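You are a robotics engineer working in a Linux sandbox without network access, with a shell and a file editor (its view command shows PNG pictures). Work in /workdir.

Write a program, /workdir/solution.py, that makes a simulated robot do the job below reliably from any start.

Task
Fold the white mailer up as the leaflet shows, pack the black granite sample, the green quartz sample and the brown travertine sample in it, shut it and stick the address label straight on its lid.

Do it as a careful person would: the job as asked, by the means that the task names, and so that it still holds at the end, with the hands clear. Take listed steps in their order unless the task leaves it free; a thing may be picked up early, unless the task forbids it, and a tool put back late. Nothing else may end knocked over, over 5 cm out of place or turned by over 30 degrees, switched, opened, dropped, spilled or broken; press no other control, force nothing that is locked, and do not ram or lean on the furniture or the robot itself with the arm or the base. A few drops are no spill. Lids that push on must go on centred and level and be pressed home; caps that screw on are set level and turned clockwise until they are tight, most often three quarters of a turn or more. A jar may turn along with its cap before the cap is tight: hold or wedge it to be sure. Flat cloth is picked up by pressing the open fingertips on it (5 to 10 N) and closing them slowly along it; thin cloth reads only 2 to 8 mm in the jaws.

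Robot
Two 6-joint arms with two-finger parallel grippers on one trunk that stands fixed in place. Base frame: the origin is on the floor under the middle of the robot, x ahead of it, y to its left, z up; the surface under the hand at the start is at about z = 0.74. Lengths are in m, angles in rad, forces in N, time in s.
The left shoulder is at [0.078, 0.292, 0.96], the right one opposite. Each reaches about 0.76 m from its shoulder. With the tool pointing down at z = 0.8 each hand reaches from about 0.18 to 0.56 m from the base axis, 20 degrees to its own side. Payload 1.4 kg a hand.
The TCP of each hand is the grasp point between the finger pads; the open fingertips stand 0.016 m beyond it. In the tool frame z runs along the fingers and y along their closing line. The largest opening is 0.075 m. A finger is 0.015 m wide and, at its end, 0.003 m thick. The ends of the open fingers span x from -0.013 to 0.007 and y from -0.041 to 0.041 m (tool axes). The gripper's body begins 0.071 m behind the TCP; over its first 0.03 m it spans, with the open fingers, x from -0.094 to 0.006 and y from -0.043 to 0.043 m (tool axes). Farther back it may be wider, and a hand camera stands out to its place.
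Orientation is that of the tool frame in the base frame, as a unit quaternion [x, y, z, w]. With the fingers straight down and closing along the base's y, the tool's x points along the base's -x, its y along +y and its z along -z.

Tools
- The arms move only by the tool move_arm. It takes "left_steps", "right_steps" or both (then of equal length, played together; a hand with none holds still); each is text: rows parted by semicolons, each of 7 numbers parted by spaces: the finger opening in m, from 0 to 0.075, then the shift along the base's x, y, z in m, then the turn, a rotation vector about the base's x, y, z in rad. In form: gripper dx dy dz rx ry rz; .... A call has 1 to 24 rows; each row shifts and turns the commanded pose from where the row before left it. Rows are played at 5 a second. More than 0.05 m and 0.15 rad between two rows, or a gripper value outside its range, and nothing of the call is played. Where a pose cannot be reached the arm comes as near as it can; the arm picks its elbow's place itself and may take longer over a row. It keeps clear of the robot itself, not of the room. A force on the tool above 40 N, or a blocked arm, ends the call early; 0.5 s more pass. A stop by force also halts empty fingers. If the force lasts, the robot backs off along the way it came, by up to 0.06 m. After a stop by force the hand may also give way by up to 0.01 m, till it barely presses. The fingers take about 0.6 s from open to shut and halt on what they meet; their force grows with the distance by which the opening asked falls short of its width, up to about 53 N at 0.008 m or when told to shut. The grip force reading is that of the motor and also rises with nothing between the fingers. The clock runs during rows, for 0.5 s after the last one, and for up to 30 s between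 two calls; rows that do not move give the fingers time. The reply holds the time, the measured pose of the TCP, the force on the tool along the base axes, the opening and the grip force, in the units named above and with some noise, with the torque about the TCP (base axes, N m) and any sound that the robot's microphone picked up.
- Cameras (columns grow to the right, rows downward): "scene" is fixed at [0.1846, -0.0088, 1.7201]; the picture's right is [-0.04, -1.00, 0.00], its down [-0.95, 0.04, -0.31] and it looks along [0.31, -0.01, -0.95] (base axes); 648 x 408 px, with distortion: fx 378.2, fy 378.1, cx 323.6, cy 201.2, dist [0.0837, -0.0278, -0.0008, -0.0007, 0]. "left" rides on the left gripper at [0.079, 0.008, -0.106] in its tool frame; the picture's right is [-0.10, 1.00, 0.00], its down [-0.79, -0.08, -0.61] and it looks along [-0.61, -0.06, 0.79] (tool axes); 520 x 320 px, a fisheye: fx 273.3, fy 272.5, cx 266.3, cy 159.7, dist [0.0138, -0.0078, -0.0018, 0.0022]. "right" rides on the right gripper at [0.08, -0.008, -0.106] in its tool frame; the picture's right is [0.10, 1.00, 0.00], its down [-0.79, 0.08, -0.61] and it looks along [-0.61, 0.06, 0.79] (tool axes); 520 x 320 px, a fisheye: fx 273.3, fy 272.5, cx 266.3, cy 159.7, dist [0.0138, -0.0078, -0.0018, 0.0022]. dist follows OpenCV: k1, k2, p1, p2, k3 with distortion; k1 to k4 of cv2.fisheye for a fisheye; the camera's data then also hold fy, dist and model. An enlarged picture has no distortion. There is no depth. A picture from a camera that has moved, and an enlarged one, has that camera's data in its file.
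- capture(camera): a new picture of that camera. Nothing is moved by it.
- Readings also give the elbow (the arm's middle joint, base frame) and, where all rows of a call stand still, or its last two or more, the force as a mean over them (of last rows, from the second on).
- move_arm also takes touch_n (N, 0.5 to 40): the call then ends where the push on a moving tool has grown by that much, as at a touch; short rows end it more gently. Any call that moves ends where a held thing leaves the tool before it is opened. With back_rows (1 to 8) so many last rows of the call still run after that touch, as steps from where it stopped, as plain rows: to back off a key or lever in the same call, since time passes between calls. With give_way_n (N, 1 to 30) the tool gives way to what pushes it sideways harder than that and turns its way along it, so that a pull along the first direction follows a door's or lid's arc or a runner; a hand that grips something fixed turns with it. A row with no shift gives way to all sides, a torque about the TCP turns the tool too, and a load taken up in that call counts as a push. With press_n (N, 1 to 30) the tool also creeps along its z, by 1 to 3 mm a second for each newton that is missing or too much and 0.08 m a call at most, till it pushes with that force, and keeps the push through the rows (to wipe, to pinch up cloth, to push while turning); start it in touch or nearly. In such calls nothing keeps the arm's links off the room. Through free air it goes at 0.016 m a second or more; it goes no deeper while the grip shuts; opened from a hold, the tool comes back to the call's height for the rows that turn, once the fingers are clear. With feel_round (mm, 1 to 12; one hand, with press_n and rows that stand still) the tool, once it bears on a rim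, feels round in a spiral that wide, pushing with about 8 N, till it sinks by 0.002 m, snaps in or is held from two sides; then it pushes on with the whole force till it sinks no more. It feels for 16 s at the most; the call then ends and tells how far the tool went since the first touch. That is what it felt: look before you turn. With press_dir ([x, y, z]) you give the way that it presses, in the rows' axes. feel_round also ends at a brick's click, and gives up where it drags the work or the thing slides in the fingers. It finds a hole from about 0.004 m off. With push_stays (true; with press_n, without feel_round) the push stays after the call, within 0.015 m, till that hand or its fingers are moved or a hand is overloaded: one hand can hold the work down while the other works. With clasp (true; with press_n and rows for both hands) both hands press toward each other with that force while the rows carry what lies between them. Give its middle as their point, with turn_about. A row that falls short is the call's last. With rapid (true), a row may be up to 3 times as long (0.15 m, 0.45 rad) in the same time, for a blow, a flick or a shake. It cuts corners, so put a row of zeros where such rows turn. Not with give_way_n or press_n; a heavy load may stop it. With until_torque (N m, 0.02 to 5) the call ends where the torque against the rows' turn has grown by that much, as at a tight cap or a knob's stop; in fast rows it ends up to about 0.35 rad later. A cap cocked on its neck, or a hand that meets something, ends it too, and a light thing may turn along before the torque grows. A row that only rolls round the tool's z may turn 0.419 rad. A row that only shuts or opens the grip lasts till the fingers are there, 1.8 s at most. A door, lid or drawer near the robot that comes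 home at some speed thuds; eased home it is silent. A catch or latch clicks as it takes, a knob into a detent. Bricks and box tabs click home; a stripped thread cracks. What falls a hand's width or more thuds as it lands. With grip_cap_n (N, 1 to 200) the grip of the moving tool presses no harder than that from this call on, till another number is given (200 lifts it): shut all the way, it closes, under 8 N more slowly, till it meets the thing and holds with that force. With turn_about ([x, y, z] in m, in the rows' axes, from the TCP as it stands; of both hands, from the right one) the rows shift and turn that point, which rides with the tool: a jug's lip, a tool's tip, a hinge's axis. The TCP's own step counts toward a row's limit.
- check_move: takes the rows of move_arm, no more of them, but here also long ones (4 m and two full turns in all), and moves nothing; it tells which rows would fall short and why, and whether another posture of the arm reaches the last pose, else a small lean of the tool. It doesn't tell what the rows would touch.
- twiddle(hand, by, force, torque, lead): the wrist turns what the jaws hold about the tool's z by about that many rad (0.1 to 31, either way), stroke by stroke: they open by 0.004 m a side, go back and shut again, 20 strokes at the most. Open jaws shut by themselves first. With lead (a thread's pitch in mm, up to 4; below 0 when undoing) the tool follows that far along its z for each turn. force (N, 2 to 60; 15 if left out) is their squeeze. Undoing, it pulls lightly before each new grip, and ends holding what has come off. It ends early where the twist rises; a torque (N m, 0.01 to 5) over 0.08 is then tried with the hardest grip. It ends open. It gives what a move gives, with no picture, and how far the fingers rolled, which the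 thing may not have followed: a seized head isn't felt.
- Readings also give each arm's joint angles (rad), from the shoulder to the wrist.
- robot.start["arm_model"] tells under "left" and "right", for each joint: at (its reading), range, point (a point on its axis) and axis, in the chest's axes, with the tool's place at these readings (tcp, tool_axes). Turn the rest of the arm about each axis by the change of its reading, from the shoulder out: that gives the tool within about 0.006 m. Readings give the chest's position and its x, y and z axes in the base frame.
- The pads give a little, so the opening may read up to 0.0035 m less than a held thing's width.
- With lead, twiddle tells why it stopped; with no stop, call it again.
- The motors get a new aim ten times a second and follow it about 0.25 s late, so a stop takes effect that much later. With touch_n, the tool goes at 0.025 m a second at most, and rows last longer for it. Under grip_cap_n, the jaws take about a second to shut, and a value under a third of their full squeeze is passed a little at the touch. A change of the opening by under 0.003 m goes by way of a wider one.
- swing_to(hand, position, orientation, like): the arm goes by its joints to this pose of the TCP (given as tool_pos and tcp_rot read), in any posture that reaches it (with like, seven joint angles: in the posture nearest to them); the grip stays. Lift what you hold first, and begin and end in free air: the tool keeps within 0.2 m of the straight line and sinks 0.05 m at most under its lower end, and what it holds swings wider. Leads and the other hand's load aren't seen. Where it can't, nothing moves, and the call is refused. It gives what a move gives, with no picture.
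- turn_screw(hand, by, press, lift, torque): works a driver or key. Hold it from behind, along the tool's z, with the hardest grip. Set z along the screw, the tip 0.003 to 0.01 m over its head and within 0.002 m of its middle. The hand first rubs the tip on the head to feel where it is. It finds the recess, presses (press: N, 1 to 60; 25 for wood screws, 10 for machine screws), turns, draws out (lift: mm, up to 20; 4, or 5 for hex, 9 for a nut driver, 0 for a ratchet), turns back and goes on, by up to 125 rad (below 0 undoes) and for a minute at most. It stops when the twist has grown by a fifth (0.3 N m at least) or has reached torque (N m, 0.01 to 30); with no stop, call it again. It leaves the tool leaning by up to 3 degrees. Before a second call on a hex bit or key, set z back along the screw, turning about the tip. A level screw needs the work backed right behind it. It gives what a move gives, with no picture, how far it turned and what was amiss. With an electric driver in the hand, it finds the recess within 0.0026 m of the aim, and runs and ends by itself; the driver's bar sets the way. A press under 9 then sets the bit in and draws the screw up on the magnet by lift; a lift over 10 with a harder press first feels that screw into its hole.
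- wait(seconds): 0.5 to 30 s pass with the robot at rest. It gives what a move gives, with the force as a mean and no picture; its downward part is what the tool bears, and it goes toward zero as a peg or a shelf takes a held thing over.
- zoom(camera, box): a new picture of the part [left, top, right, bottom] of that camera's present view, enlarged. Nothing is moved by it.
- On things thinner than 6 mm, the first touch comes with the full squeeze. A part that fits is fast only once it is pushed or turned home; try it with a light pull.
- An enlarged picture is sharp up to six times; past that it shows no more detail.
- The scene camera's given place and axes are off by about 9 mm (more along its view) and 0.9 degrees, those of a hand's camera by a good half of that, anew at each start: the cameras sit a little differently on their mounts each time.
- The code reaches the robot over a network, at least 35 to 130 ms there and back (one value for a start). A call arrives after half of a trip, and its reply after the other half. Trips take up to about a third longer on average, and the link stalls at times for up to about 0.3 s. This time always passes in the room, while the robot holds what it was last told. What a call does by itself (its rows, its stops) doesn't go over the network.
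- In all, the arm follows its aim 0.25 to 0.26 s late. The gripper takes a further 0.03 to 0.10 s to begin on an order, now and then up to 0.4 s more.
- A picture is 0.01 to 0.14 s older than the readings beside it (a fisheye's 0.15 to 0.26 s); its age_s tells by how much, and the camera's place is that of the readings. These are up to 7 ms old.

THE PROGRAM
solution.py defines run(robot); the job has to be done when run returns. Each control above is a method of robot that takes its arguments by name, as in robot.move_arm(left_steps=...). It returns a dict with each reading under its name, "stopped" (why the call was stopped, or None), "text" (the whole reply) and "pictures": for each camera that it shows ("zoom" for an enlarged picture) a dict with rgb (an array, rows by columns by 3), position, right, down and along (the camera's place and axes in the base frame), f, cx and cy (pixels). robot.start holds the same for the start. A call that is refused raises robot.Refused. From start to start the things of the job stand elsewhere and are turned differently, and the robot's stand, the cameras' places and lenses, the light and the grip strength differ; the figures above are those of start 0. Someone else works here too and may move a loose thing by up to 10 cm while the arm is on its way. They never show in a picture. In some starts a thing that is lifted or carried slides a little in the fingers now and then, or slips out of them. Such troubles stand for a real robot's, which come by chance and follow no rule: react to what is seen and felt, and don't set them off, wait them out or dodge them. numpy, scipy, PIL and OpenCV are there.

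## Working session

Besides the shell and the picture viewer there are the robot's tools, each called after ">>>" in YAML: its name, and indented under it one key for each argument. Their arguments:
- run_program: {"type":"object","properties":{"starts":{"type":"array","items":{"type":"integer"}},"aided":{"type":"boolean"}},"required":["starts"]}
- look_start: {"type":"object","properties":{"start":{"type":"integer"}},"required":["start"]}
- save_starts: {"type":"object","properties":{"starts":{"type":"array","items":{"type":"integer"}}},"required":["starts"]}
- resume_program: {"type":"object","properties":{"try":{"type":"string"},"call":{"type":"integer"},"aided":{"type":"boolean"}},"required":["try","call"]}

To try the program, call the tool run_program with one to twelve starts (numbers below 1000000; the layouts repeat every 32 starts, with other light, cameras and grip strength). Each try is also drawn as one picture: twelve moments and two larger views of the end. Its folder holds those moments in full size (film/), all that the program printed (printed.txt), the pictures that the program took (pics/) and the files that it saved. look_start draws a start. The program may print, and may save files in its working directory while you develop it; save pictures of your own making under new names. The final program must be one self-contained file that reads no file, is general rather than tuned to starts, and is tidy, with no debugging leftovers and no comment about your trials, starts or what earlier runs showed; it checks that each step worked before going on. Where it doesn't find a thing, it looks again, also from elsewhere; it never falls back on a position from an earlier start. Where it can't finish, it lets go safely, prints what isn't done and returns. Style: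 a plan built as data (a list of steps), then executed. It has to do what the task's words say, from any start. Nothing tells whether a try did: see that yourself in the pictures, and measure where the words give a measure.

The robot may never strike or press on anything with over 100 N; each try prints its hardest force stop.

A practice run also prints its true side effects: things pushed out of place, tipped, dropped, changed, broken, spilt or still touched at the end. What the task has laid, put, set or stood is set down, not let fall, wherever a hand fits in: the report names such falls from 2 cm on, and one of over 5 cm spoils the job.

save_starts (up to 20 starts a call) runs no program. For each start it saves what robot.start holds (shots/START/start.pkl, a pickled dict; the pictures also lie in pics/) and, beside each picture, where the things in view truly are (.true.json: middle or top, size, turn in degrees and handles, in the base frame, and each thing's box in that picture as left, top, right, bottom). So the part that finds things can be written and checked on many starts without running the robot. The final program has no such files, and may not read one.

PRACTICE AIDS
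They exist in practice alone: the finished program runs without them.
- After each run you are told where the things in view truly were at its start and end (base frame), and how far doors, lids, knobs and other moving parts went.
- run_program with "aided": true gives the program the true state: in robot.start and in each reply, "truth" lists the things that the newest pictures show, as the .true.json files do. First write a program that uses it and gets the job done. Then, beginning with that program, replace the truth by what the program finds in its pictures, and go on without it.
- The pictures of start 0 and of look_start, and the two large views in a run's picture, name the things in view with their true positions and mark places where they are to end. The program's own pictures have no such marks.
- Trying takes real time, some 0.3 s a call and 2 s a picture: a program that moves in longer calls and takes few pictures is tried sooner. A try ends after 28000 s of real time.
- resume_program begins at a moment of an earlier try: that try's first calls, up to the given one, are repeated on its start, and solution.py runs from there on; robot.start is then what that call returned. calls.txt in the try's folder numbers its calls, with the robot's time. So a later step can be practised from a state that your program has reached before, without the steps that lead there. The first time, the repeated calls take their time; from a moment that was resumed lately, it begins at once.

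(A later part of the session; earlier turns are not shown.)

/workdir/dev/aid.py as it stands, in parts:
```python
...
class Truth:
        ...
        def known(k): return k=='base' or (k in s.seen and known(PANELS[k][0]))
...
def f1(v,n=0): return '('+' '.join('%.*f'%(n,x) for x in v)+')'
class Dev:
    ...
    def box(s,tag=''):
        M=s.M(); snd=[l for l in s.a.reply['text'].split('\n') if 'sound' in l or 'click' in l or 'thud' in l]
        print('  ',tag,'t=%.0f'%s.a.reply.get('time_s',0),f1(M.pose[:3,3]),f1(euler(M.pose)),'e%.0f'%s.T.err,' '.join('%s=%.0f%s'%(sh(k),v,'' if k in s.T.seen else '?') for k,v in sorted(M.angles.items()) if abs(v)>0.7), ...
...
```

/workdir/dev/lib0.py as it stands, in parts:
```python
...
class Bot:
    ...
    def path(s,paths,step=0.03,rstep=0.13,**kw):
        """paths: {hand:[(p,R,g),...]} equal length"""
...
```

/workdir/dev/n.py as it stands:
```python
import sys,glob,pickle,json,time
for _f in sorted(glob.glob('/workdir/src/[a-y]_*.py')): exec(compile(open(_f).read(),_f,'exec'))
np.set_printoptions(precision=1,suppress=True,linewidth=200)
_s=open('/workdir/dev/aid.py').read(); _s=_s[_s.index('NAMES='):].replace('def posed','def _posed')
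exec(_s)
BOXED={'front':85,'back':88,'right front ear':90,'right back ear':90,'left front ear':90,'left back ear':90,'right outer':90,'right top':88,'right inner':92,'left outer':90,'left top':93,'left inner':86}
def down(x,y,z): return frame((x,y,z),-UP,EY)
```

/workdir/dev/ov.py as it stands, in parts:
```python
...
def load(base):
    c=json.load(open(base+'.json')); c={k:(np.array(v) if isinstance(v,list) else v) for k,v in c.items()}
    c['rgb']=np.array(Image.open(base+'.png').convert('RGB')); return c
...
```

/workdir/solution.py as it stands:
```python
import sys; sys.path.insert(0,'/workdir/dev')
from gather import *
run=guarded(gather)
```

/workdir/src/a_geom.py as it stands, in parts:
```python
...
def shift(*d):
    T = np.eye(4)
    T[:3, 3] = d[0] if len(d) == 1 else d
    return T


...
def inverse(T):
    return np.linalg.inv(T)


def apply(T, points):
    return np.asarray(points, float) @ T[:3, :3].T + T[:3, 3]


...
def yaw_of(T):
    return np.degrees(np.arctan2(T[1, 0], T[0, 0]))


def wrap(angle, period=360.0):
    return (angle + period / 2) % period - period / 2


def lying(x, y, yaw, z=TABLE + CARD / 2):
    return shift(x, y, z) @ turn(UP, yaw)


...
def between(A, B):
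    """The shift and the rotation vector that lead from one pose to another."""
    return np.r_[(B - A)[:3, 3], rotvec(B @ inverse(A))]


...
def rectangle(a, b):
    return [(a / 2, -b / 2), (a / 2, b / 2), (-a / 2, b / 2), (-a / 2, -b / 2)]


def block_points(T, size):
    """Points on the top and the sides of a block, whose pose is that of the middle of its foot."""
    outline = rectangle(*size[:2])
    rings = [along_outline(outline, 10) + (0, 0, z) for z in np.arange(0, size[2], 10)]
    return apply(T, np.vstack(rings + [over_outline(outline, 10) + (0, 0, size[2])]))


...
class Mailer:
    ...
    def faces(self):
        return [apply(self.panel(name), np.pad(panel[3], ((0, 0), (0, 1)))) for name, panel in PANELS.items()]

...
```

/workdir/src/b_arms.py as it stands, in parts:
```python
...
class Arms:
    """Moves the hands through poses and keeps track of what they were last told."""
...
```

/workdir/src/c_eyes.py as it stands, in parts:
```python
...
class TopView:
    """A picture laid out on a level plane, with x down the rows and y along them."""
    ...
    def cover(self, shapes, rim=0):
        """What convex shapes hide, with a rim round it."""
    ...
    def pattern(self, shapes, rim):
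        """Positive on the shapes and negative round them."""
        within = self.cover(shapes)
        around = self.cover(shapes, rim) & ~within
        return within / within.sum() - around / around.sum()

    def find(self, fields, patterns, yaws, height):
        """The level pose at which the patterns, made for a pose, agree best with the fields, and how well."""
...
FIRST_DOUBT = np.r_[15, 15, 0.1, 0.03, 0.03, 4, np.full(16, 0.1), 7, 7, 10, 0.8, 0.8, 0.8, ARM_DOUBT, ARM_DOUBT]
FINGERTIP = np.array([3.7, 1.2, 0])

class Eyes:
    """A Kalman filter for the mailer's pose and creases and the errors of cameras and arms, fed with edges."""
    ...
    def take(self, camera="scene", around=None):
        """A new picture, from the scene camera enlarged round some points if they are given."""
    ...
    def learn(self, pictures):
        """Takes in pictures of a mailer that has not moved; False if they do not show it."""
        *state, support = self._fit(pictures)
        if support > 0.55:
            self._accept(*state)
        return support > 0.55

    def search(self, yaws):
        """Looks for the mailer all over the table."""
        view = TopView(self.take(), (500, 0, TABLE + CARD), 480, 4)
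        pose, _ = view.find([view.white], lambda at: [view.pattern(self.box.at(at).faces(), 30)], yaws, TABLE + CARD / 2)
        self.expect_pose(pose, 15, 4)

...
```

```bash
cd /workdir && sed -i 's/FINGERTIP = np.array(\[3.7, 1.2, 0\])/FINGERTIP = np.array([3.7, 1.6, 0])/' src/c_eyes.py && cat > src/d_things.py <<'E'


# ---------------------------------------------------------------- the other things on the table

STONES = ("black granite sample", "green quartz sample", "brown travertine sample")
STONE, FEEDER, LABEL = (45, 60, 16), (68, 101, 60), (56, 80, 0)
FEEDER_BEHIND = 36


def corners(T, size):
    return apply(T, [(u, v, z) for u, v in rectangle(*size[:2]) for z in (0, size[2])])


class Table:
    """The table's extent and what stands on it: the leaflet, the feeder with its label and the samples."""

    def __init__(self, eyes):
        self.eyes = eyes
        self.stones = {}
        picture = eyes.take()
        view = TopView(picture, (550, 0, TABLE), 560, 3)
        orange = np.clip(view.rgb[..., 0] - view.rgb[..., 2], 0, 255).astype(np.uint8) * view.known
        wood = ndimage.binary_opening(orange > cv2.threshold(orange[view.known], 0, 1, cv2.THRESH_OTSU)[0], iterations=2)
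        rows, columns = (np.flatnonzero(wood.sum(axis) > 25)[[0, -1]] for axis in (1, 0))
        self.low, self.high = view.points[rows, columns, :2]
        self.wood = np.median(self._colour(view.rgb[wood]), 0)
        white = (view.white > 0) & view.known & ~view.cover(eyes.box.faces(), 20) & (view.points[..., 0] > self.high[0] - 330)
        parts, count = ndimage.label(ndimage.binary_opening(ndimage.binary_closing(white, iterations=2), iterations=4))
        board = view.points[parts == 1 + np.argmax(np.bincount(parts.ravel(), minlength=2)[1:])] if count else np.array([(self.high[0], 0, TABLE)])
        foot = np.unique(np.round(board[board[:, 0] < board[:, 0].min() + 70] / 14), axis=0) * 14
        self.leaflet = np.vstack([foot + (z / 5, 0, z) for z in np.arange(0, 260, 20)])
        self.label = self.find_label(picture)
        self.feeder = None if self.label is None else self.label @ shift(0, FEEDER_BEHIND, -FEEDER[2])

    @staticmethod
    def _colour(rgb):
        red, green, blue = np.moveaxis(np.log(rgb + 12), -1, 0)
        return np.stack([(green - red) / 0.16, (blue - red) / 0.3, red / 0.7], -1)

    def room(self, points):
        """How far points lie within the table's edges."""
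        return np.minimum(points[..., :2] - self.low, self.high - points[..., :2]).min(-1)

    def points(self, without=()):
        stones = [block_points(pose, STONE) for name, pose in self.stones.items() if name not in without]
        feeder = [] if self.feeder is None else [block_points(self.feeder, FEEDER)]
        label = [] if self.label is None or "label" in without else [block_points(self.label, LABEL)]
        return np.vstack([self.leaflet, *stones, *feeder, *label])

    def find_label(self, picture=None):
        """The pose of the label on its feeder, with y toward the feeder's far end."""
        def shapes(pose):
            return [corners(pose, LABEL)], [corners(pose @ shift(0, FEEDER_BEHIND, 0), (*FEEDER[:2], 0))]

        def patterns(pose):
            label, feeder = (view.cover(shape) for shape in shapes(pose))
            return view.pattern(shapes(pose)[0], 8), (feeder & ~label) / (feeder & ~label).sum()

        height = TABLE + FEEDER[2]
        view = TopView(picture or self.eyes.take(), (550, 0, height), 480, 3)
        pose, score = view.find([view.white, view.light < 105], patterns, np.arange(0, 360, 8), height)
        if score < 1.5:
            return None
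        view = TopView(self.eyes.take(around=corners(pose, (110, 130, 0))), pose[:3, 3], 75, 0.6)

        def rims(pose):
            label = view.cover(shapes(pose)[0])
            within = label & ~view.cover([corners(pose, (LABEL[0] - 5, LABEL[1] - 5, 0))])
            around = view.cover(shapes(pose)[0], 4) & ~label
            return [within / within.sum() - around / around.sum()]

        return view.find([view.white], rims, yaw_of(pose) + np.arange(-9, 10), height)[0]

    def _strange(self, view):
        """Positive where the table does not look like wood, and zero where something else hides it."""
        strange = np.clip(np.linalg.norm(self._colour(view.rgb) - self.wood, axis=-1) * 2 - 1.7, -1, 1)
        others = self.eyes.box.faces() + [self.leaflet] + ([] if self.feeder is None else [corners(self.feeder, FEEDER)])
        others += [] if self.label is None else [corners(self.label, LABEL)]
        return strange * (self.room(view.points) > 2) * ~view.cover(others, 4)

    def _stone_near(self, picture, pose, reach, grain):
        """The pose of the sample near a pose, how clear it is, and its colour."""
        view = TopView(picture, (*pose[:2, 3], TABLE + STONE[2]), reach, grain)
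        pose, score = view.find([self._strange(view)], lambda at: [view.pattern([corners(at, STONE)], 9)], np.arange(0, 180, 3), TABLE)
        return pose, score, np.median(self._colour(view.rgb[view.cover([corners(pose, STONE)])]) - self.wood, 0)

    def find_stones(self, wanted):
        """Looks all over the table for these samples; True if each was found."""
        picture = self.eyes.take()
        view = TopView(picture, (500, 0, TABLE + STONE[2]), 480, 3)
        strange, found = self._strange(view), []
        for _ in range(len(wanted) + 2):
            pose, _ = view.find([strange], lambda at: [view.pattern([corners(at, STONE)], 12)], np.arange(0, 180, 30), TABLE)
            strange[view.cover([corners(pose, STONE)], 6)] = 0
            found.append(self._stone_near(picture, pose, 62, 1.2))
        found = sorted((one for one in found if one[1] > 0.9), key=lambda one: -one[1])[:len(wanted)]
        marks = {STONES[1]: lambda one: 2 * one[2][0] - one[2][1], STONES[2]: lambda one: -one[2][1], STONES[0]: lambda one: one[2][1]}
        if len(found) < len(wanted):
            return False
        for name in (name for name in marks if name in wanted):
            self.stones[name] = found.pop(np.argmax([marks[name](one) for one in found]))[0]
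        return True

    def see_stone(self, name, camera):
        """Looks closely at where a sample should be; True if it is there, or nearly."""
        pose = self.stones[name]
        picture = self.eyes.take(camera, corners(pose, (120, 130, 16)) if camera == "scene" else None)
        pose, score, _ = self._stone_near(picture, pose, 62, 1)
        if score > 0.9:
            self.stones[name] = pose
        return score > 0.9
E
cat > dev/vt.py <<'E'
import sys; sys.path.insert(0,'/workdir/dev')
from n import *
class Shots:
    def __init__(s,k): s.start=pickle.load(open(f'/workdir/shots/{k}/start.pkl','rb'))
    def capture(s,camera): return s.start
    def zoom(s,camera,box): return {'pictures':{'zoom':s.start['pictures']['scene']}}
for k in range(16):
    r=Shots(k); a=Arms(r); e=Eyes(r,a); T={t['name']:t for t in json.load(open(f'/workdir/shots/{k}/pics/000_scene.true.json'))['things']}
    P=lambda n: lying(*(1000*np.array(T[n]['centre'][:2])),T[n]['yaw'])
    t0=time.time(); e.search(np.arange(0,360,5)); ok=e.learn([e.take(around=e.box.points())]); G=P('white mailer')@inverse(e.box.pose)
    t=Table(e); ok2=t.find_stones(STONES)
    def d(n,X,per=180): x=between(P(n),G@X); return f1([x[0],x[1],wrap(x[5],per)])
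    print(k,ok,f1(between(P('white mailer'),e.box.pose)[[0,1,5]]),f1(t.low),f1(t.high-t.low),'leaf',int(t.leaflet[:,0].min()),'label',t.label is not None and 'address label' in T and d('address label',t.label,360),ok2,[d(n,t.stones[n]) for n in t.stones if n in T],len([n for n in STONES if n in T]),'%.1fs'%(time.time()-t0))
E
cd dev && python3 vt.py
```

```text
0 True (15 12 2) (376 -558) (675 903) leaf 812 label (-0 -1 1) True ['(66 -120 -5)', '(-0 -3 0)', '(233 -96 46)'] 3 1.9s
1 True (5 1 0) (322 -447) (708 720) leaf 812 label (-1 2 -1) True ['(-2 -1 -0)', '(-3 -2 -2)', '(216 -110 87)'] 3 1.8s
2 True (5 11 0) (175 -558) (711 993) leaf 658 label (1 -0 -0) False [] 3 1.8s
3 True (-16 -3 -1) (133 -558) (921 873) leaf 742 label (4 4 4) False [] 3 1.8s
4 True (-2 20 1) (217 -279) (705 723) leaf 728 label (1 3 2) True ['(-157 -44 55)', '(-1 -3 1)', '(295 21 -46)'] 3 1.9s
5 True (0 0 -0) (217 -399) (708 717) leaf 714 label (5 3 0) True ['(0 -3 0)', '(-245 90 -9)', '(84 4 10)'] 3 1.8s
6 True (-8 2 -1) (157 -558) (714 927) leaf 672 label (-302 375 69) False [] 3 1.9s
7 True (-1 1 -1) (217 -471) (711 840) leaf 714 label (1 2 -1) False [] 3 1.8s
8 True (10 8 -0) (232 -390) (702 717) leaf 714 label (3 6 1) True ['(-3 -1 0)', '(142 -25 -25)', '(298 -57 47)'] 3 1.8s
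9 True (-13 3 0) (253 -297) (714 720) leaf 714 label (-3 1 1) True ['(150 -4 70)', '(3 -3 -3)', '(205 87 36)'] 3 1.8s
10 True (21 -3 -0) (190 -558) (708 975) leaf 672 label (2 2 1) False [] 3 1.8s
11 True (2 -14 -1) (262 -372) (717 726) leaf 728 label (1 2 0) True ['(-0 -2 -1)', '(-186 22 -43)', '(-71 -78 33)'] 3 1.8s
12 True (7 -15 -1) (271 -423) (717 726) leaf 756 label (1 3 0) False [] 3 1.8s
13 True (5 11 -1) (-2 -558) (936 1038) leaf 728 label (-365 304 -61) False [] 3 1.8s
14 True (0 18 -1) (319 -384) (705 720) leaf 826 label (1 2 1) True ['(-3 -1 1)', '(-2 -2 3)', '(0 -4 1)'] 3 1.8s
15 True (-16 -23 -0) (253 -423) (711 717) leaf 742 label (1 1 -1) True ['(-1 -2 -2)', '(-216 89 -13)', '(101 -27 27)'] 3 1.8s
```

```bash
cd /workdir/dev && cat > /tmp/v.py <<'E'
import sys; sys.path.insert(0,'/workdir/dev')
exec(open('/workdir/dev/vt.py').read().split('for k in')[0])
ims=[]
for k in (11,15,3,13):
    r=Shots(k); a=Arms(r); e=Eyes(r,a); e.search(np.arange(0,360,5)); e.learn([e.take(around=e.box.points())]); t=Table(e); p=e.take()
    v=TopView(p,(500,0,756),480,2.5); st=t._strange(v); o=np.clip(v.rgb[...,0]-v.rgb[...,2],0,255)*v.known
    ims.append(np.vstack([v.rgb[::-1,::-1,::-1]*(0.4+0.6*v.known[::-1,::-1,None]),np.dstack([(st*v.known)[::-1,::-1]*127+127]*3),np.dstack([o[::-1,::-1]*2]*3)]))
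cv2.imwrite('/tmp/m2.png',np.hstack(ims))
E
python3 /tmp/v.py
```

```text
[ WARN:0@5.829] global loadsave.cpp:1063 imwrite_ Unsupported depth image for selected encoder is fallbacked to CV_8U.
```

View /tmp/m2.png

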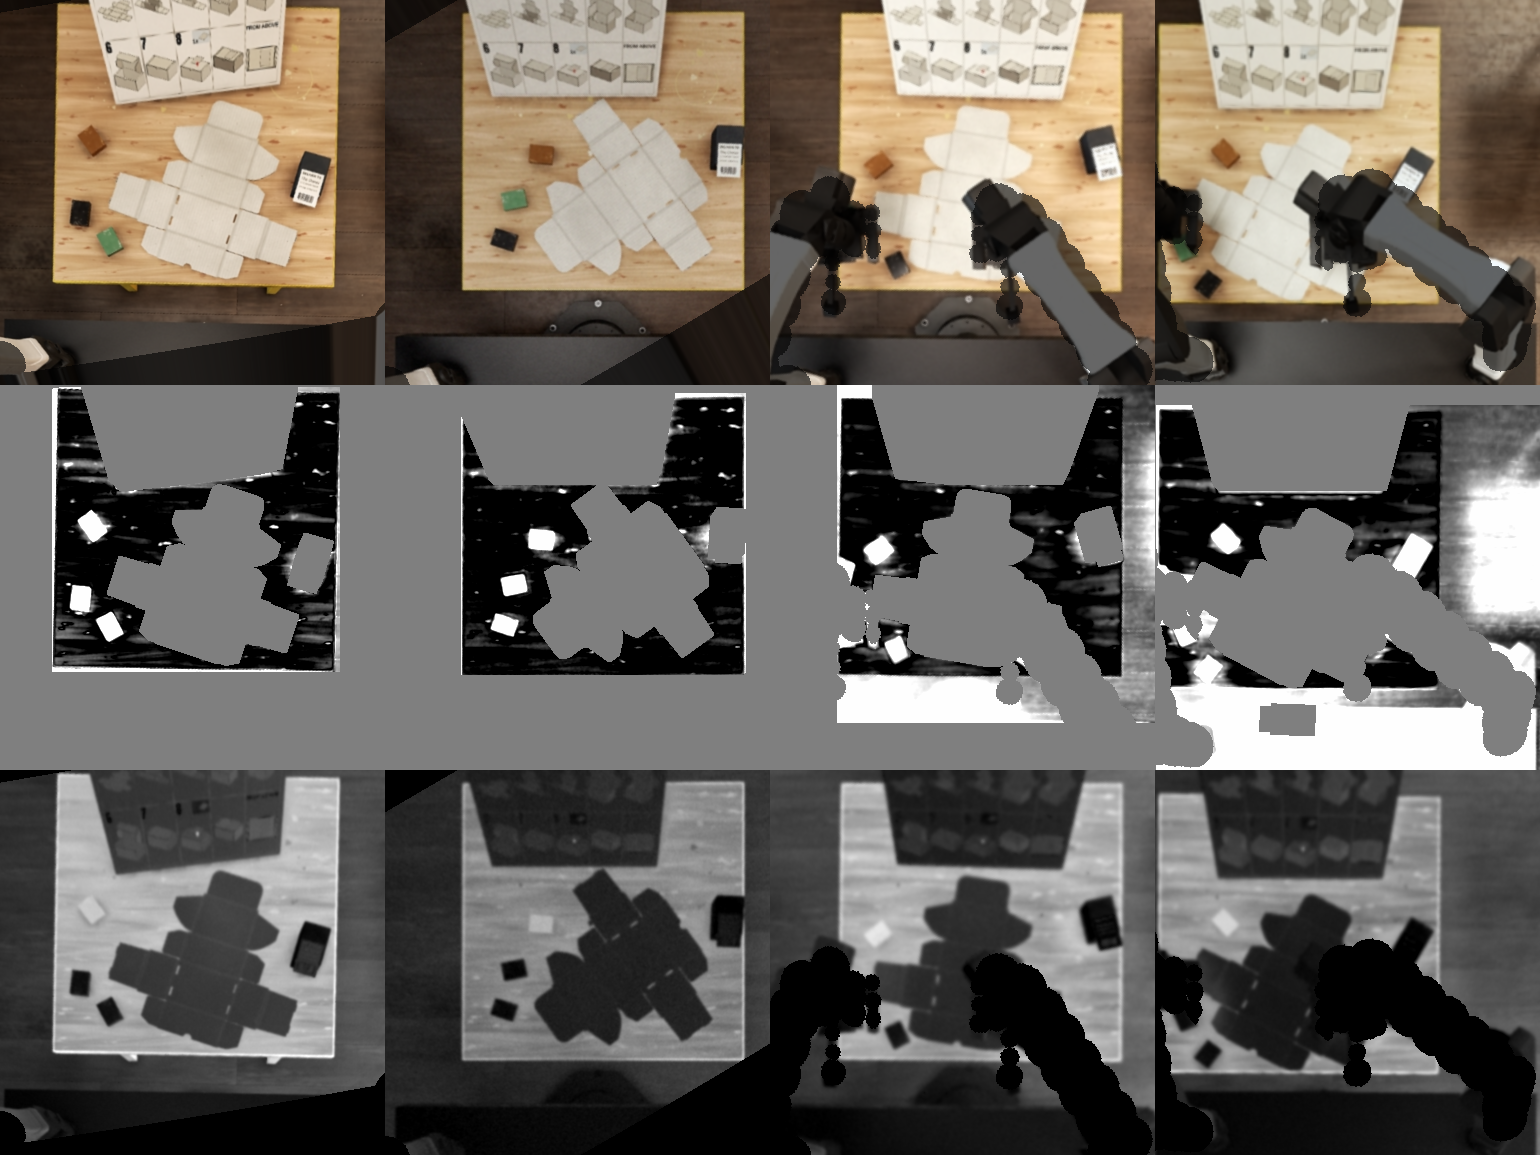

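```bash
cd /workdir && python3 - <<'E'
s=open('src/d_things.py').read()
s=s.replace('''        orange = np.clip(view.rgb[..., 0] - view.rgb[..., 2], 0, 255).astype(np.uint8) * view.known
        wood = ndimage.binary_opening(orange > cv2.threshold(orange[view.known], 0, 1, cv2.THRESH_OTSU)[0], iterations=2)
''','''        orange = (view.rgb[..., 0] - view.rgb[..., 2]) * view.known
        middle = np.abs(view.points - view.middle).max(-1) < 280
        wood = ndimage.binary_opening(orange > 0.7 * np.percentile(orange[middle], 85), iterations=2)
''')
s=s.replace('''        strange, found = self._strange(view), []
        for _ in range(len(wanted) + 2):
            pose, _ = view.find([strange], lambda at: [view.pattern([corners(at, STONE)], 12)], np.arange(0, 180, 30), TABLE)
            strange[view.cover([corners(pose, STONE)], 6)] = 0
            found.append(self._stone_near(picture, pose, 62, 1.2))
''','''        parts, count = ndimage.label(ndimage.binary_opening((self._strange(view) > 0) & view.known, iterations=4))
        found = [self._stone_near(picture, shift(view.points[parts == i + 1].mean(0)), 62, 1.2) for i in range(min(count, 12))]
        found = [one for i, one in enumerate(found) if all(np.linalg.norm(one[0] - other[0]) > 30 for other in found[:i])]
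''')
s=s.replace("pose, score = view.find([view.white, view.light < 105]","on_table = self.room(view.points) > -40\n        pose, score = view.find([view.white * on_table, (view.light < 105) & on_table]")
open('src/d_things.py','w').write(s)
E
cd dev && python3 vt.py
```

```text
0 True (15 12 2) (397 -558) (654 903) leaf 812 label (-0 -1 1) False [] 3 1.5s
1 True (5 1 0) (325 -447) (705 717) leaf 812 label (-1 2 -1) True ['(-2 -1 -0)', '(-3 -1 -2)', '(167 43 78)'] 3 1.5s
2 True (5 11 0) (175 -558) (711 990) leaf 658 label (1 -0 -0) False [] 3 1.6s
3 True (-16 -3 -1) (253 -558) (708 870) leaf 742 label (4 4 4) False [] 3 1.6s
4 True (-2 20 1) (217 -279) (705 723) leaf 728 label (1 3 2) False [] 3 1.4s
5 True (0 0 -0) (220 -399) (705 717) leaf 714 label (5 3 0) True ['(-0 -2 0)', '(-2 -0 0)', '(0 -1 1)'] 3 1.6s
6 True (-8 2 -1) (160 -558) (711 924) leaf 672 label (2 1 1) False [] 3 1.7s
7 True (-1 1 -1) (217 -351) (708 720) leaf 714 label (1 2 -1) False [] 3 1.5s
8 True (10 8 -0) (232 -387) (702 714) leaf 714 label (3 6 1) False [] 3 1.4s
9 True (-13 3 0) (253 -297) (711 717) leaf 714 label (-3 1 1) False [] 3 1.6s
10 True (21 -3 -0) (190 -558) (705 975) leaf 672 label (2 2 1) False [] 3 1.8s
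11 True (2 -14 -1) (265 -372) (714 726) leaf 728 label (1 2 0) True ['(0 -2 -1)', '(-3 -3 -1)', '(-2 -4 0)'] 3 1.6s
12 True (7 -15 -1) (271 -423) (717 726) leaf 756 label (1 3 0) False [] 3 1.8s
13 True (5 11 -1) (220 -558) (714 1038) leaf 728 label (4 4 1) False [] 3 1.9s
14 True (0 18 -1) (319 -384) (705 720) leaf 826 label (1 2 1) True ['(-2 -1 1)', '(-1 -1 3)', '(-1 -3 1)'] 3 1.8s
15 True (-16 -23 -0) (253 -423) (711 717) leaf 742 label (1 1 -1) True ['(-1 -2 -2)', '(-1 -2 -1)', '(0 -4 0)'] 3 1.7s
```

```bash
cd /workdir && sed -i 's/orange > 0.7 \* np.percentile(orange\[middle\], 85)/orange > 0.65 * np.percentile(orange[middle], 96)/' src/d_things.py && for r in 032 045 047 049 051 054 058 079 083; do echo "## $r"; cat runs/${r}_start12/solution.py | grep -v import; done; cat dev/s047.py | head -30; grep -n "def droop" -A14 dev/fast.py; cat lg.sh
```

```text
## 032
@guarded
def run(D):
    a=D.a; D.T.M=Mailer(posed(363,-49,883,-81,1,37)); a.gap[L]=0
    setdown(D,lying(390,-60,-88)); a.swing({L:down(300,330,950)}); D.r.capture(camera='scene'); a.reply=D.r.wait(seconds=.5)
    M=D.M(); hold(D,L,M)
    ear(D,R,'front'); ear(D,R,'back'); D.r.capture(camera='scene')
## 045
@guarded
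def run(D):
    a=D.a; D.T.M=Mailer(posed(388,-61,741.5,-88.5),{'front':72,'back':61,'right front ear':76,'right back ear':78,'right outer':50}); a.gap[L]=0; a.gap[R]=60
    a.go(R,shift(0,0,60)@a.aim[R]); a.go(L,shift(0,0,120)@a.aim[L]); a.swing({L:down(300,200,930)}); M=D.M(); hold(D,R,M,30,-10,15,-15,30)
    ear(D,L,'front',0,135,5); ear(D,L,'back',0,135,5); D.r.capture(camera='scene')
    a.go(R,shift(0,0,130)@a.aim[R]); a.swing({R:down(330,-250,950)}); straddle(D,L); backup(D,R,60); clamp(D,L); a.jaws(R,22); a.go(R,a.aim[R]@shift(0,0,-30),shift(0,0,60)@a.aim[R]@shift(0,0,-50)); D.box('R off'); D.r.capture(camera='scene')
    frontup(D,R,72); D.r.capture(camera='scene'); roll(D,R)
## 047
@guarded
def run(D):
    a=D.a; D.T.M=Mailer(posed(388,-60,741.5,-88),{'front':73,'back':65,'right front ear':76,'right back ear':78,'left front ear':73,'left back ear':73,'right outer':45}); a.gap[L]=0; a.gap[R]=0
    raise_side(D,L); a.go(R,shift(0,0,150)@a.aim[R]); a.swing({R:down(330,-300,980)}); M=D.M(); hold(D,L,M,20,-10,15,-15,30); D.box('L holds')
    off=loose(D,R); D.r.capture(camera='scene')
    a.go(L,shift(0,0,160)@a.aim[L]); D.box('L off'); leave=wingpush(D,L,D.M().angles['back']); D.r.capture(camera='scene')
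    M=D.M()
    def Q(hh,g): return off@M.pose@tool(R,(80,-5,hh),0,-25,0)
    a.go(R,Q(23,12),Q(23,12),gap=12); a.jaws(R,4); D.box('squeezed'); leave(); D.box('left'); D.hand(R)
    frontup(D,L,70); D.r.capture(camera='scene'); D.r.capture(camera='right')
## 049
@guarded
def run(D):
    a=D.a; D.T.M=Mailer(posed(390,-60,741.5,-89),{'front':70,'back':62,'right front ear':76,'right back ear':78,'left front ear':73,'left back ear':73,'right outer':45,'left outer':46});  a.gap[L]=0; a.gap[R]=0; M=D.M()
    hold(D,L,M,55,5,8,-22,15); D.box('L holds')
    off=loose(D,R); D.r.capture(camera='scene')
    a.go(L,shift(0,0,160)@a.aim[L]); D.box('L off'); leave=wingpush(D,L,D.M().angles['back']); D.r.capture(camera='scene')
    M=D.M()
    def Q(hh,g): return off@M.pose@tool(R,(80,-5,hh),0,-25,0)
    a.go(R,Q(23,12),Q(23,12),gap=12); a.jaws(R,4); D.box('squeezed'); leave(); D.box('left'); D.hand(R)
    frontup(D,L,70); D.r.capture(camera='scene'); D.r.capture(camera='right')
## 051
@guarded
def run(D):
    a=D.a; D.T.M=Mailer(posed(388,-60,741.5,-88),{'front':73,'back':65,'right front ear':76,'right back ear':78,'left front ear':73,'left back ear':73,'right outer':45}); a.gap[L]=0; a.gap[R]=0
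    a.go(L,shift(0,0,60)@a.aim[L]); a.swing({L:down(330,200,930)}); a.go(R,shift(0,0,130)@a.aim[R]); backup(D,R,65); brace(D,L,73); D.r.capture(camera='scene'); D.r.capture(camera='left')
    a.jaws(R,25); a.go(R,a.aim[R]@shift(0,0,-25),shift(0,0,80)@a.aim[R]@shift(0,0,-40)); D.box('R off'); a.go(R,shift(0,-120,0)@a.aim[R]); D.r.capture(camera='scene')
    off=loose(D,R); seat(D,R,off)
## 054
@guarded
def run(D):
    a=D.a; D.T.M=M=Mailer(posed(403,-63,741.5,-90),{'front':90,'back':89,'right front ear':90,'right back ear':90,'left front ear':90,'left back ear':90,'right outer':90,'right top':86,'right inner':80}); a.gap[L]=0; a.gap[R]=30
    h=R
    def snd(): print([l for l in a.reply['text'].split('\n') if not l.startswith(('left','right','chest','time'))])
    def Q(hh,t=32,v=6): return M.pose@tool(h,(80,v,hh),0,-t,0)
    a.go(h,Q(25),gap=20,step=8); a.go(h,Q(25),Q(25),gap=11); D.box('guide'); D.hand(h)
    a.go(h,Q(-5),touch_n=7); D.box('touch'); D.hand(h); snd()
    for f in (10,18,28):
        a.go(h,*[a.aim[h]]*8,press_n=f,press_dir=[0,0,-1]); a.unload(h); D.box('press %d'%f); D.hand(h); snd()
    a.jaws(h,30); D.box('open'); a.go(h,shift(0,0,100)@a.aim[h]); D.box('done'); D.r.capture(camera=h)
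    a.jaws(L,30); a.go(L,shift(0,0,100)@a.aim[L]); D.box('L off'); D.r.capture(camera='scene'); D.box()
## 058
@guarded
def run(D):
    a=D.a; D.T.M=M=Mailer(posed(412,-66,746,-92,1,2),{'front':85,'back':89,'right front ear':90,'right back ear':90,'left front ear':96,'left back ear':88,'right outer':90,'right top':88,'right inner':92,'left outer':43}); a.gap[L]=60; a.gap[R]=0; monitor(D)
    D.skip={L:('left inner','left top','left outer','left back ear','left front ear'),R:('right inner','right top','right outer')}
    off=loose(D,L); seat(D,L,off); D.r.capture(camera='scene'); D.hand(R)
    a.jaws(L,30); a.jaws(R,30); a.move({h:[shift(0,0,60)@a.aim[h]@shift(0,0,-50)] for h in SIDE}); a.swing({L:down(300,300,950),R:down(300,-330,950)}); D.box('free'); D.r.capture(camera='scene')
## 079
@guarded
def run(D):
    a=D.a; D.T.M=M=Mailer(posed(421,-52,741.5,-95),{**BOXED,'lid':38,'flap':31,'left wing':97,'right wing':88}); a.gap[L]=0; a.gap[R]=0
    D.hand(L); D.hand(R); tuck(D); a.travel(L,down(300,300,950),D.M().points()); D.r.capture(camera='scene')
## 083
@guarded
def run(D):
    a=D.a; D.T.M=M=Mailer(posed(431,-61,741.5,-102),{**BOXED,'lid':94,'flap':85,'left wing':89,'right wing':89}); a.gap[L]=75; a.gap[R]=0
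    place(D); a.travel(L,down(300,300,950),M.points()); a.travel(R,down(300,-300,950),M.points()); D.r.zoom(camera='scene',box=[280,170,400,280]); D.r.zoom(camera='scene',box=[390,85,445,135])
import sys; sys.path.insert(0,'/workdir/dev')
from s044 import *
def loose(D,h,v=-5):
    a=D.a; M=D.M()
    def Q(u,hh,lean,g=75): return M.pose@sided(h,tool(R,(u,v,hh),lean,-25,0)@shift(0,-g/2,0))
    S=Q(200,85,30); a.swing({h:S@shift(0,-30,-70)},{h:75}); a.go(h,S@shift(0,-30,0)); a.settle({h:S@shift(0,-30,0)}); off=shift((a.aim[h]-S@shift(0,-30,0))[:3,3]); a.go(h,off@S); D.box('outside'); D.hand(h)
    for x in ((125,122,25),(88,132,20),(55,125,20),(33,106,20),(22,80,20)):
        a.go(h,off@Q(*x),step=12); D.box(str(x))
    for th,lean,g in ((200,12,75),(220,5,58),(235,0,44),(248,0,32),(254,0,24)):
        u,hh=80+57*np.cos(np.radians(th))-2,79+57*np.sin(np.radians(th))
        a.go(h,off@Q(u,hh,lean,g),gap=g,step=8,grip_cap_n=25); D.box('th %d'%th)
    D.hand(h); return off
def wingpush(D,h,w0):
    a=D.a; M=D.M()
    def P(th,lid=0,w=-5): return M.pose@tool(h,Mailer(np.eye(4),{'back':th,'lid':lid}).point('right wing',110,186,w),38,-15,-75)
    S=P(w0,0,-25); a.swing({h:S@shift(0,0,-80)},{h:0}); a.go(h,S); a.settle({h:S}); off=shift((a.aim[h]-S)[:3,3]); D.hand(h,'behind'); D.box()
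    for th,lid in ((w0+10,0),(85,4),(93,8),(93,16)):
        a.go(h,off@P(th,lid),step=8); D.box('wing %d'%th)
    return lambda: (a.go(h,off@P(80,0,-15)),a.go(h,a.aim[h]@shift(0,0,-80)))
def frontup(D,h,w0):
    a=D.a; M=D.M()
    def P(ang,w=-5): return M.pose@tool(h,Mailer(np.eye(4),{'front':ang}).point('front',40,-116,w),22,-45,77)
    off=hover(D,h,P(w0,-18),25,0,70); a.go(h,off@P(w0,-18))
    for x in (82,92,100,108):
        a.go(h,off@P(x),step=6); D.box('front %d'%x); D.hand(h)
    return lambda:(a.go(h,off@P(70,-15)),a.go(h,shift(0,0,70)@a.aim[h]))
94:def droop(T,A,side=L):
95-    """angles of the held side chain under the blank's weight"""
96-    A=dict(A); cs=[side+' outer',side+' top',side+' inner']
97-    for it in range(2):
98-        X=chain(A); G={n:(T@X[n]@np.r_[CEN[n],1])[:3] for n in PN}; res={}
99-        for i,c in enumerate(cs):
100-            p,pt,o,_=PANELS[c]; P=(T@X[p]@np.r_[pt,0,1])[:3]; ax=T[:3,:3]@np.array([o[1],-o[0],0.])
101-            r=sum(AREA[n]*RHO*(G[n]-P) for n in PN if n not in cs[i:]); m=-cross(r,(0,0,-1))@ax
102-            res[c]=np.degrees(m/(560*(110 if i==0 else 102)/102))
103-        A.update(res)
104-    return A
105-def cma(f,x0,s0,iters=60,lam=24,seed=0):
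106-    rng=np.random.default_rng(seed); n=len(x0); m=np.zeros(n); x0=np.array(x0,float); s0=np.array(s0,float); C=np.eye(n); sg=1.; mu=lam//2
107-    w=np.log(mu+.5)-np.log(np.arange(1,mu+1)); w/=w.sum(); me=1/(w**2).sum(); cs=(me+2)/(n+me+5); ds=1+cs; cc=4/(n+4); c1=2/((n+1.3)**2+me); cm=min(1-c1,2*(me-2+1/me)/((n+2)**2+me)); ps=np.zeros(n); pc=np.zeros(n); best=(f(x0),x0)
108-    for it in range(iters):
#!/bin/bash
# prints the newest log, leaving out the angles named as arguments
R=$(ls -d /workdir/runs/* | tail -1); P='s/ e[01] / /'
for k in "$@"; do P="$P; s/ $k=-\?[0-9]*?\?//"; done
sed "$P" $R/log.txt | cut -c1-220; echo $R; date
```

```bash
cd /workdir && for r in 029 031 032; do echo "## $r"; grep -E "t=" runs/${r}_start12/log.txt | cut -c1-170 | head -24; done; echo; grep -E "t=" runs/054_start12/log.txt | cut -c1-190 | sed -n '1,40p'
```

```text
## 029
   start t=50 (436 -30 946) (-77 55 24) e0 back=-1 front=132 LI=-5 LT=-4 RT=1
   peak 132 t=51 (433 -31 945) (-77 55 23) e1 back=-1 front=133 LFE=-2 LI=-5 LO=2 LT=-4 RT=1
   back 74 t=65 (433 -30 940) (-79 55 27) e1 back=-1? front=77 LFE=-2 LI=-6 LO=1 LT=-5 RI=1 RT=1
   open t=66 (445 -17 932) (-79 55 35) e1 back=-1? front=77 LFE=-2 LI=-8 LO=-4 LT=-8 RI=1 RT=1
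   peak 146 t=71 (437 -21 924) (-80 51 33) e1 back=-1 front=139 LFE=-4 LI=-8 LT=-7 RFE=-3 RI=1? RO=-2 RT=1
   back 82 t=75 (444 -17 926) (-83 55 36) e1 back=-1? front=87 LFE=-1 LI=-9 LO=1 LT=-8 RFE=-1 RI=1? RO=-2 RT=1
   open t=77 (444 -17 926) (-83 55 38) e1 back=-1? front=79 LFE=-1 LI=-7 LO=-3 LT=-7 RFE=-1 RI=1? RO=-2 RT=1
## 031
   start t=50 (436 -30 946) (-77 55 24) e0 back=-1 front=132 LI=-5 LT=-4 RT=1
   open t=85 (446 -16 932) (-79 55 36) e1 back=-1 front=77 LFE=-2 LI=-8 LO=-4 LT=-8 RT=1
   free t=86 (446 -16 932) (-79 55 36) e0 back=-1? front=77 LFE=-2 LI=-8 LO=-4 LT=-8 RT=1
   start t=94 (375 -53 1011) (-68 -40 50) e1 back=-1? front=77 LFE=-2 LI=-9 LO=-5 LT=-9 RI=1 RT=1
   (435, 170, -89, 16, -50) t=96 (401 -74 956) (-72 -45 23) e1 back=3 front=77 LFE=-1 RI=1 RT=1
   (410, 100, -91, 12, -58) t=97 (415 -72 922) (-77 -52 3) e1 back=11 front=77 LFE=-1 LI=5 LO=2 LT=5 RI=1 RT=1
   (400, 70, -93, 10, -75) t=99 (425 -70 888) (-70 -68 11) e1 back=35 front=77 LFE=-1 LI=5 LO=2 LT=5 lid=13 RI=1 RT=1?
   (400, 55, -94, 8, -95) t=100 (442 -68 861) (-1 -83 81) e1 back=64 front=77 LFE=-1 LI=4 LO=2 LT=4 lid=13 RI=1 RT=1?
   (400, 45, -94, 8, -115) t=102 (459 -68 840) (69 -69 150) e1 back=92 flap=4 front=77 LBE=-1 LFE=-1 LI=3 LO=2 LT=4 lid=10 RI=1? RT=1?
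   (400, 45, -94, 8, -135) t=103 (469 -67 828) (80 -50 162) e1 back=114 flap=3 front=77 LBE=-2 LFE=-1 LI=3 LO=2 LT=3 lid=9 RI=1? RT=1?
   (400, 45, -94, 8, -145) t=104 (466 -67 824) (82 -39 167) e1 back=124 flap=3 front=77 LBE=-2 LFE=-1 LO=2 lid=8 RI=1? RT=1?
   (400, 50, -94, 8, -115) t=126 (440 -68 842) (69 -66 158) e1 back=98 flap=3? front=77 LBE=-2 LFE=-1 LI=1 LO=1 lid=4 RI=1 RT=1?
   (400, 60, -94, 10, -90) t=128 (414 -69 858) (-14 -80 76) e1 back=73 flap=3? front=77 LBE=-2 LFE=-1 LI=1 LT=1 lid=2 RI=1 RT=1?
   (400, 110, -92, 14, -70) t=130 (361 -65 893) (-61 -64 45) e1 back=73? flap=3? front=77 LBE=-2 LFE=-1 LI=-5 LO=-2 LT=-5 lid=2? RI=1 RT=1
   (420, 180, -86, 20, -30) t=132 (349 -49 908) (-76 -27 44) e1 back=60 flap=3? front=77 LBE=-2 LFE=-1 LI=-9 LO=-5 LT=-8 lid=2? RI=1 RT=1?
   (420, 180, -80, 20, 0) t=134 (363 -49 883) (-81 1 37) e1 back=60 flap=3? front=77 LBE=-2 LFE=-1 LI=-7 LO=-4 LT=-7 RI=1? RT=1?
## 032
   down t=138 (387 -58 746) (-89 -0 3) e1 back=60 front=77 LBE=-2 LFE=-1 LI=10 LO=2 LT=10 RI=1
   let go t=143 (388 -57 742) (-89 0 0) e1 back=60 front=77 LBE=-2 LFE=-1 RI=1
   right front ear t=164 (388 -58 742) (-89 -0 -0) e1 back=60 front=106 LBE=-2 LFE=-1 RFE=8 RI=1 RT=1 RW=1?
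   right front ear t=166 (390 -59 742) (-88 0 0) e1 back=60 front=127 LBE=-2 LFE=-1 RFE=1 RI=1? RT=1 RW=1?
   right front ear t=168 (390 -59 742) (-88 0 0) e1 back=60 front=128 LBE=-2 LFE=-1 RFE=1 RI=1? RT=1 RW=1?
   rest t=180 (392 -61 742) (-86 0 -0) e1 back=60 front=78 LBE=-1 LFE=-1 RFE=1 RI=1? RW=1?
   end t=184 (392 -61 742) (-86 -0 0) e1 back=60 front=78 LBE=-1 LFE=-1 RFE=1? RI=1? RW=1

   guide t=366 (403 -65 742) (-90 0 0) e1 back=89 front=90 LBE=90 LFE=89 LO=1 LW=-1 RBE=90? RFE=90 RI=100 RO=90 RT=79
   touch t=367 (403 -65 742) (-90 0 0) e1 back=89 front=90 LBE=90 LFE=89 LO=1 LW=-1 RBE=90? RFE=90 RI=99 RO=90 RT=81 heard: click, click
   press 10 t=369 (403 -64 742) (-90 0 0) e1 back=89 front=90 LBE=90 LFE=89 LO=1 LW=-1 RBE=90? RFE=90 RI=96 RO=90 RT=84
   press 18 t=371 (403 -64 742) (-90 0 0) e1 back=89 front=90 LBE=90 LFE=89 LO=1 LW=-1 RBE=90? RFE=90 RI=93 RO=90 RT=88
   press 28 t=373 (403 -64 742) (-90 0 0) e1 back=89 front=90 LBE=90 LFE=89 LO=1 LW=-1 RBE=90? RFE=90 RI=93 RO=90 RT=88
   open t=375 (404 -64 742) (-90 0 0) e1 back=89 front=90 LBE=90 LFE=89 LO=1 LW=-1 RBE=90? RFE=90 RI=92 RO=90 RT=88
   done t=376 (404 -64 742) (-89 0 0) e1 back=89 front=90 LBE=90 LFE=89 LO=1 LW=-1? RBE=90? RFE=90 RI=92 RO=90 RT=88
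   L off t=379 (398 -60 742) (-92 0 0) e1 back=89 front=90? LBE=74 LFE=73 LW=-1 lid=-1 RBE=90? RFE=90 RI=92 RO=90 RT=88
    t=379 (398 -60 742) (-92 0 0) e1 back=89 front=90? LBE=74 LFE=73 LW=-1 lid=-1 RBE=90? RFE=90 RI=92 RO=90 RT=88
```

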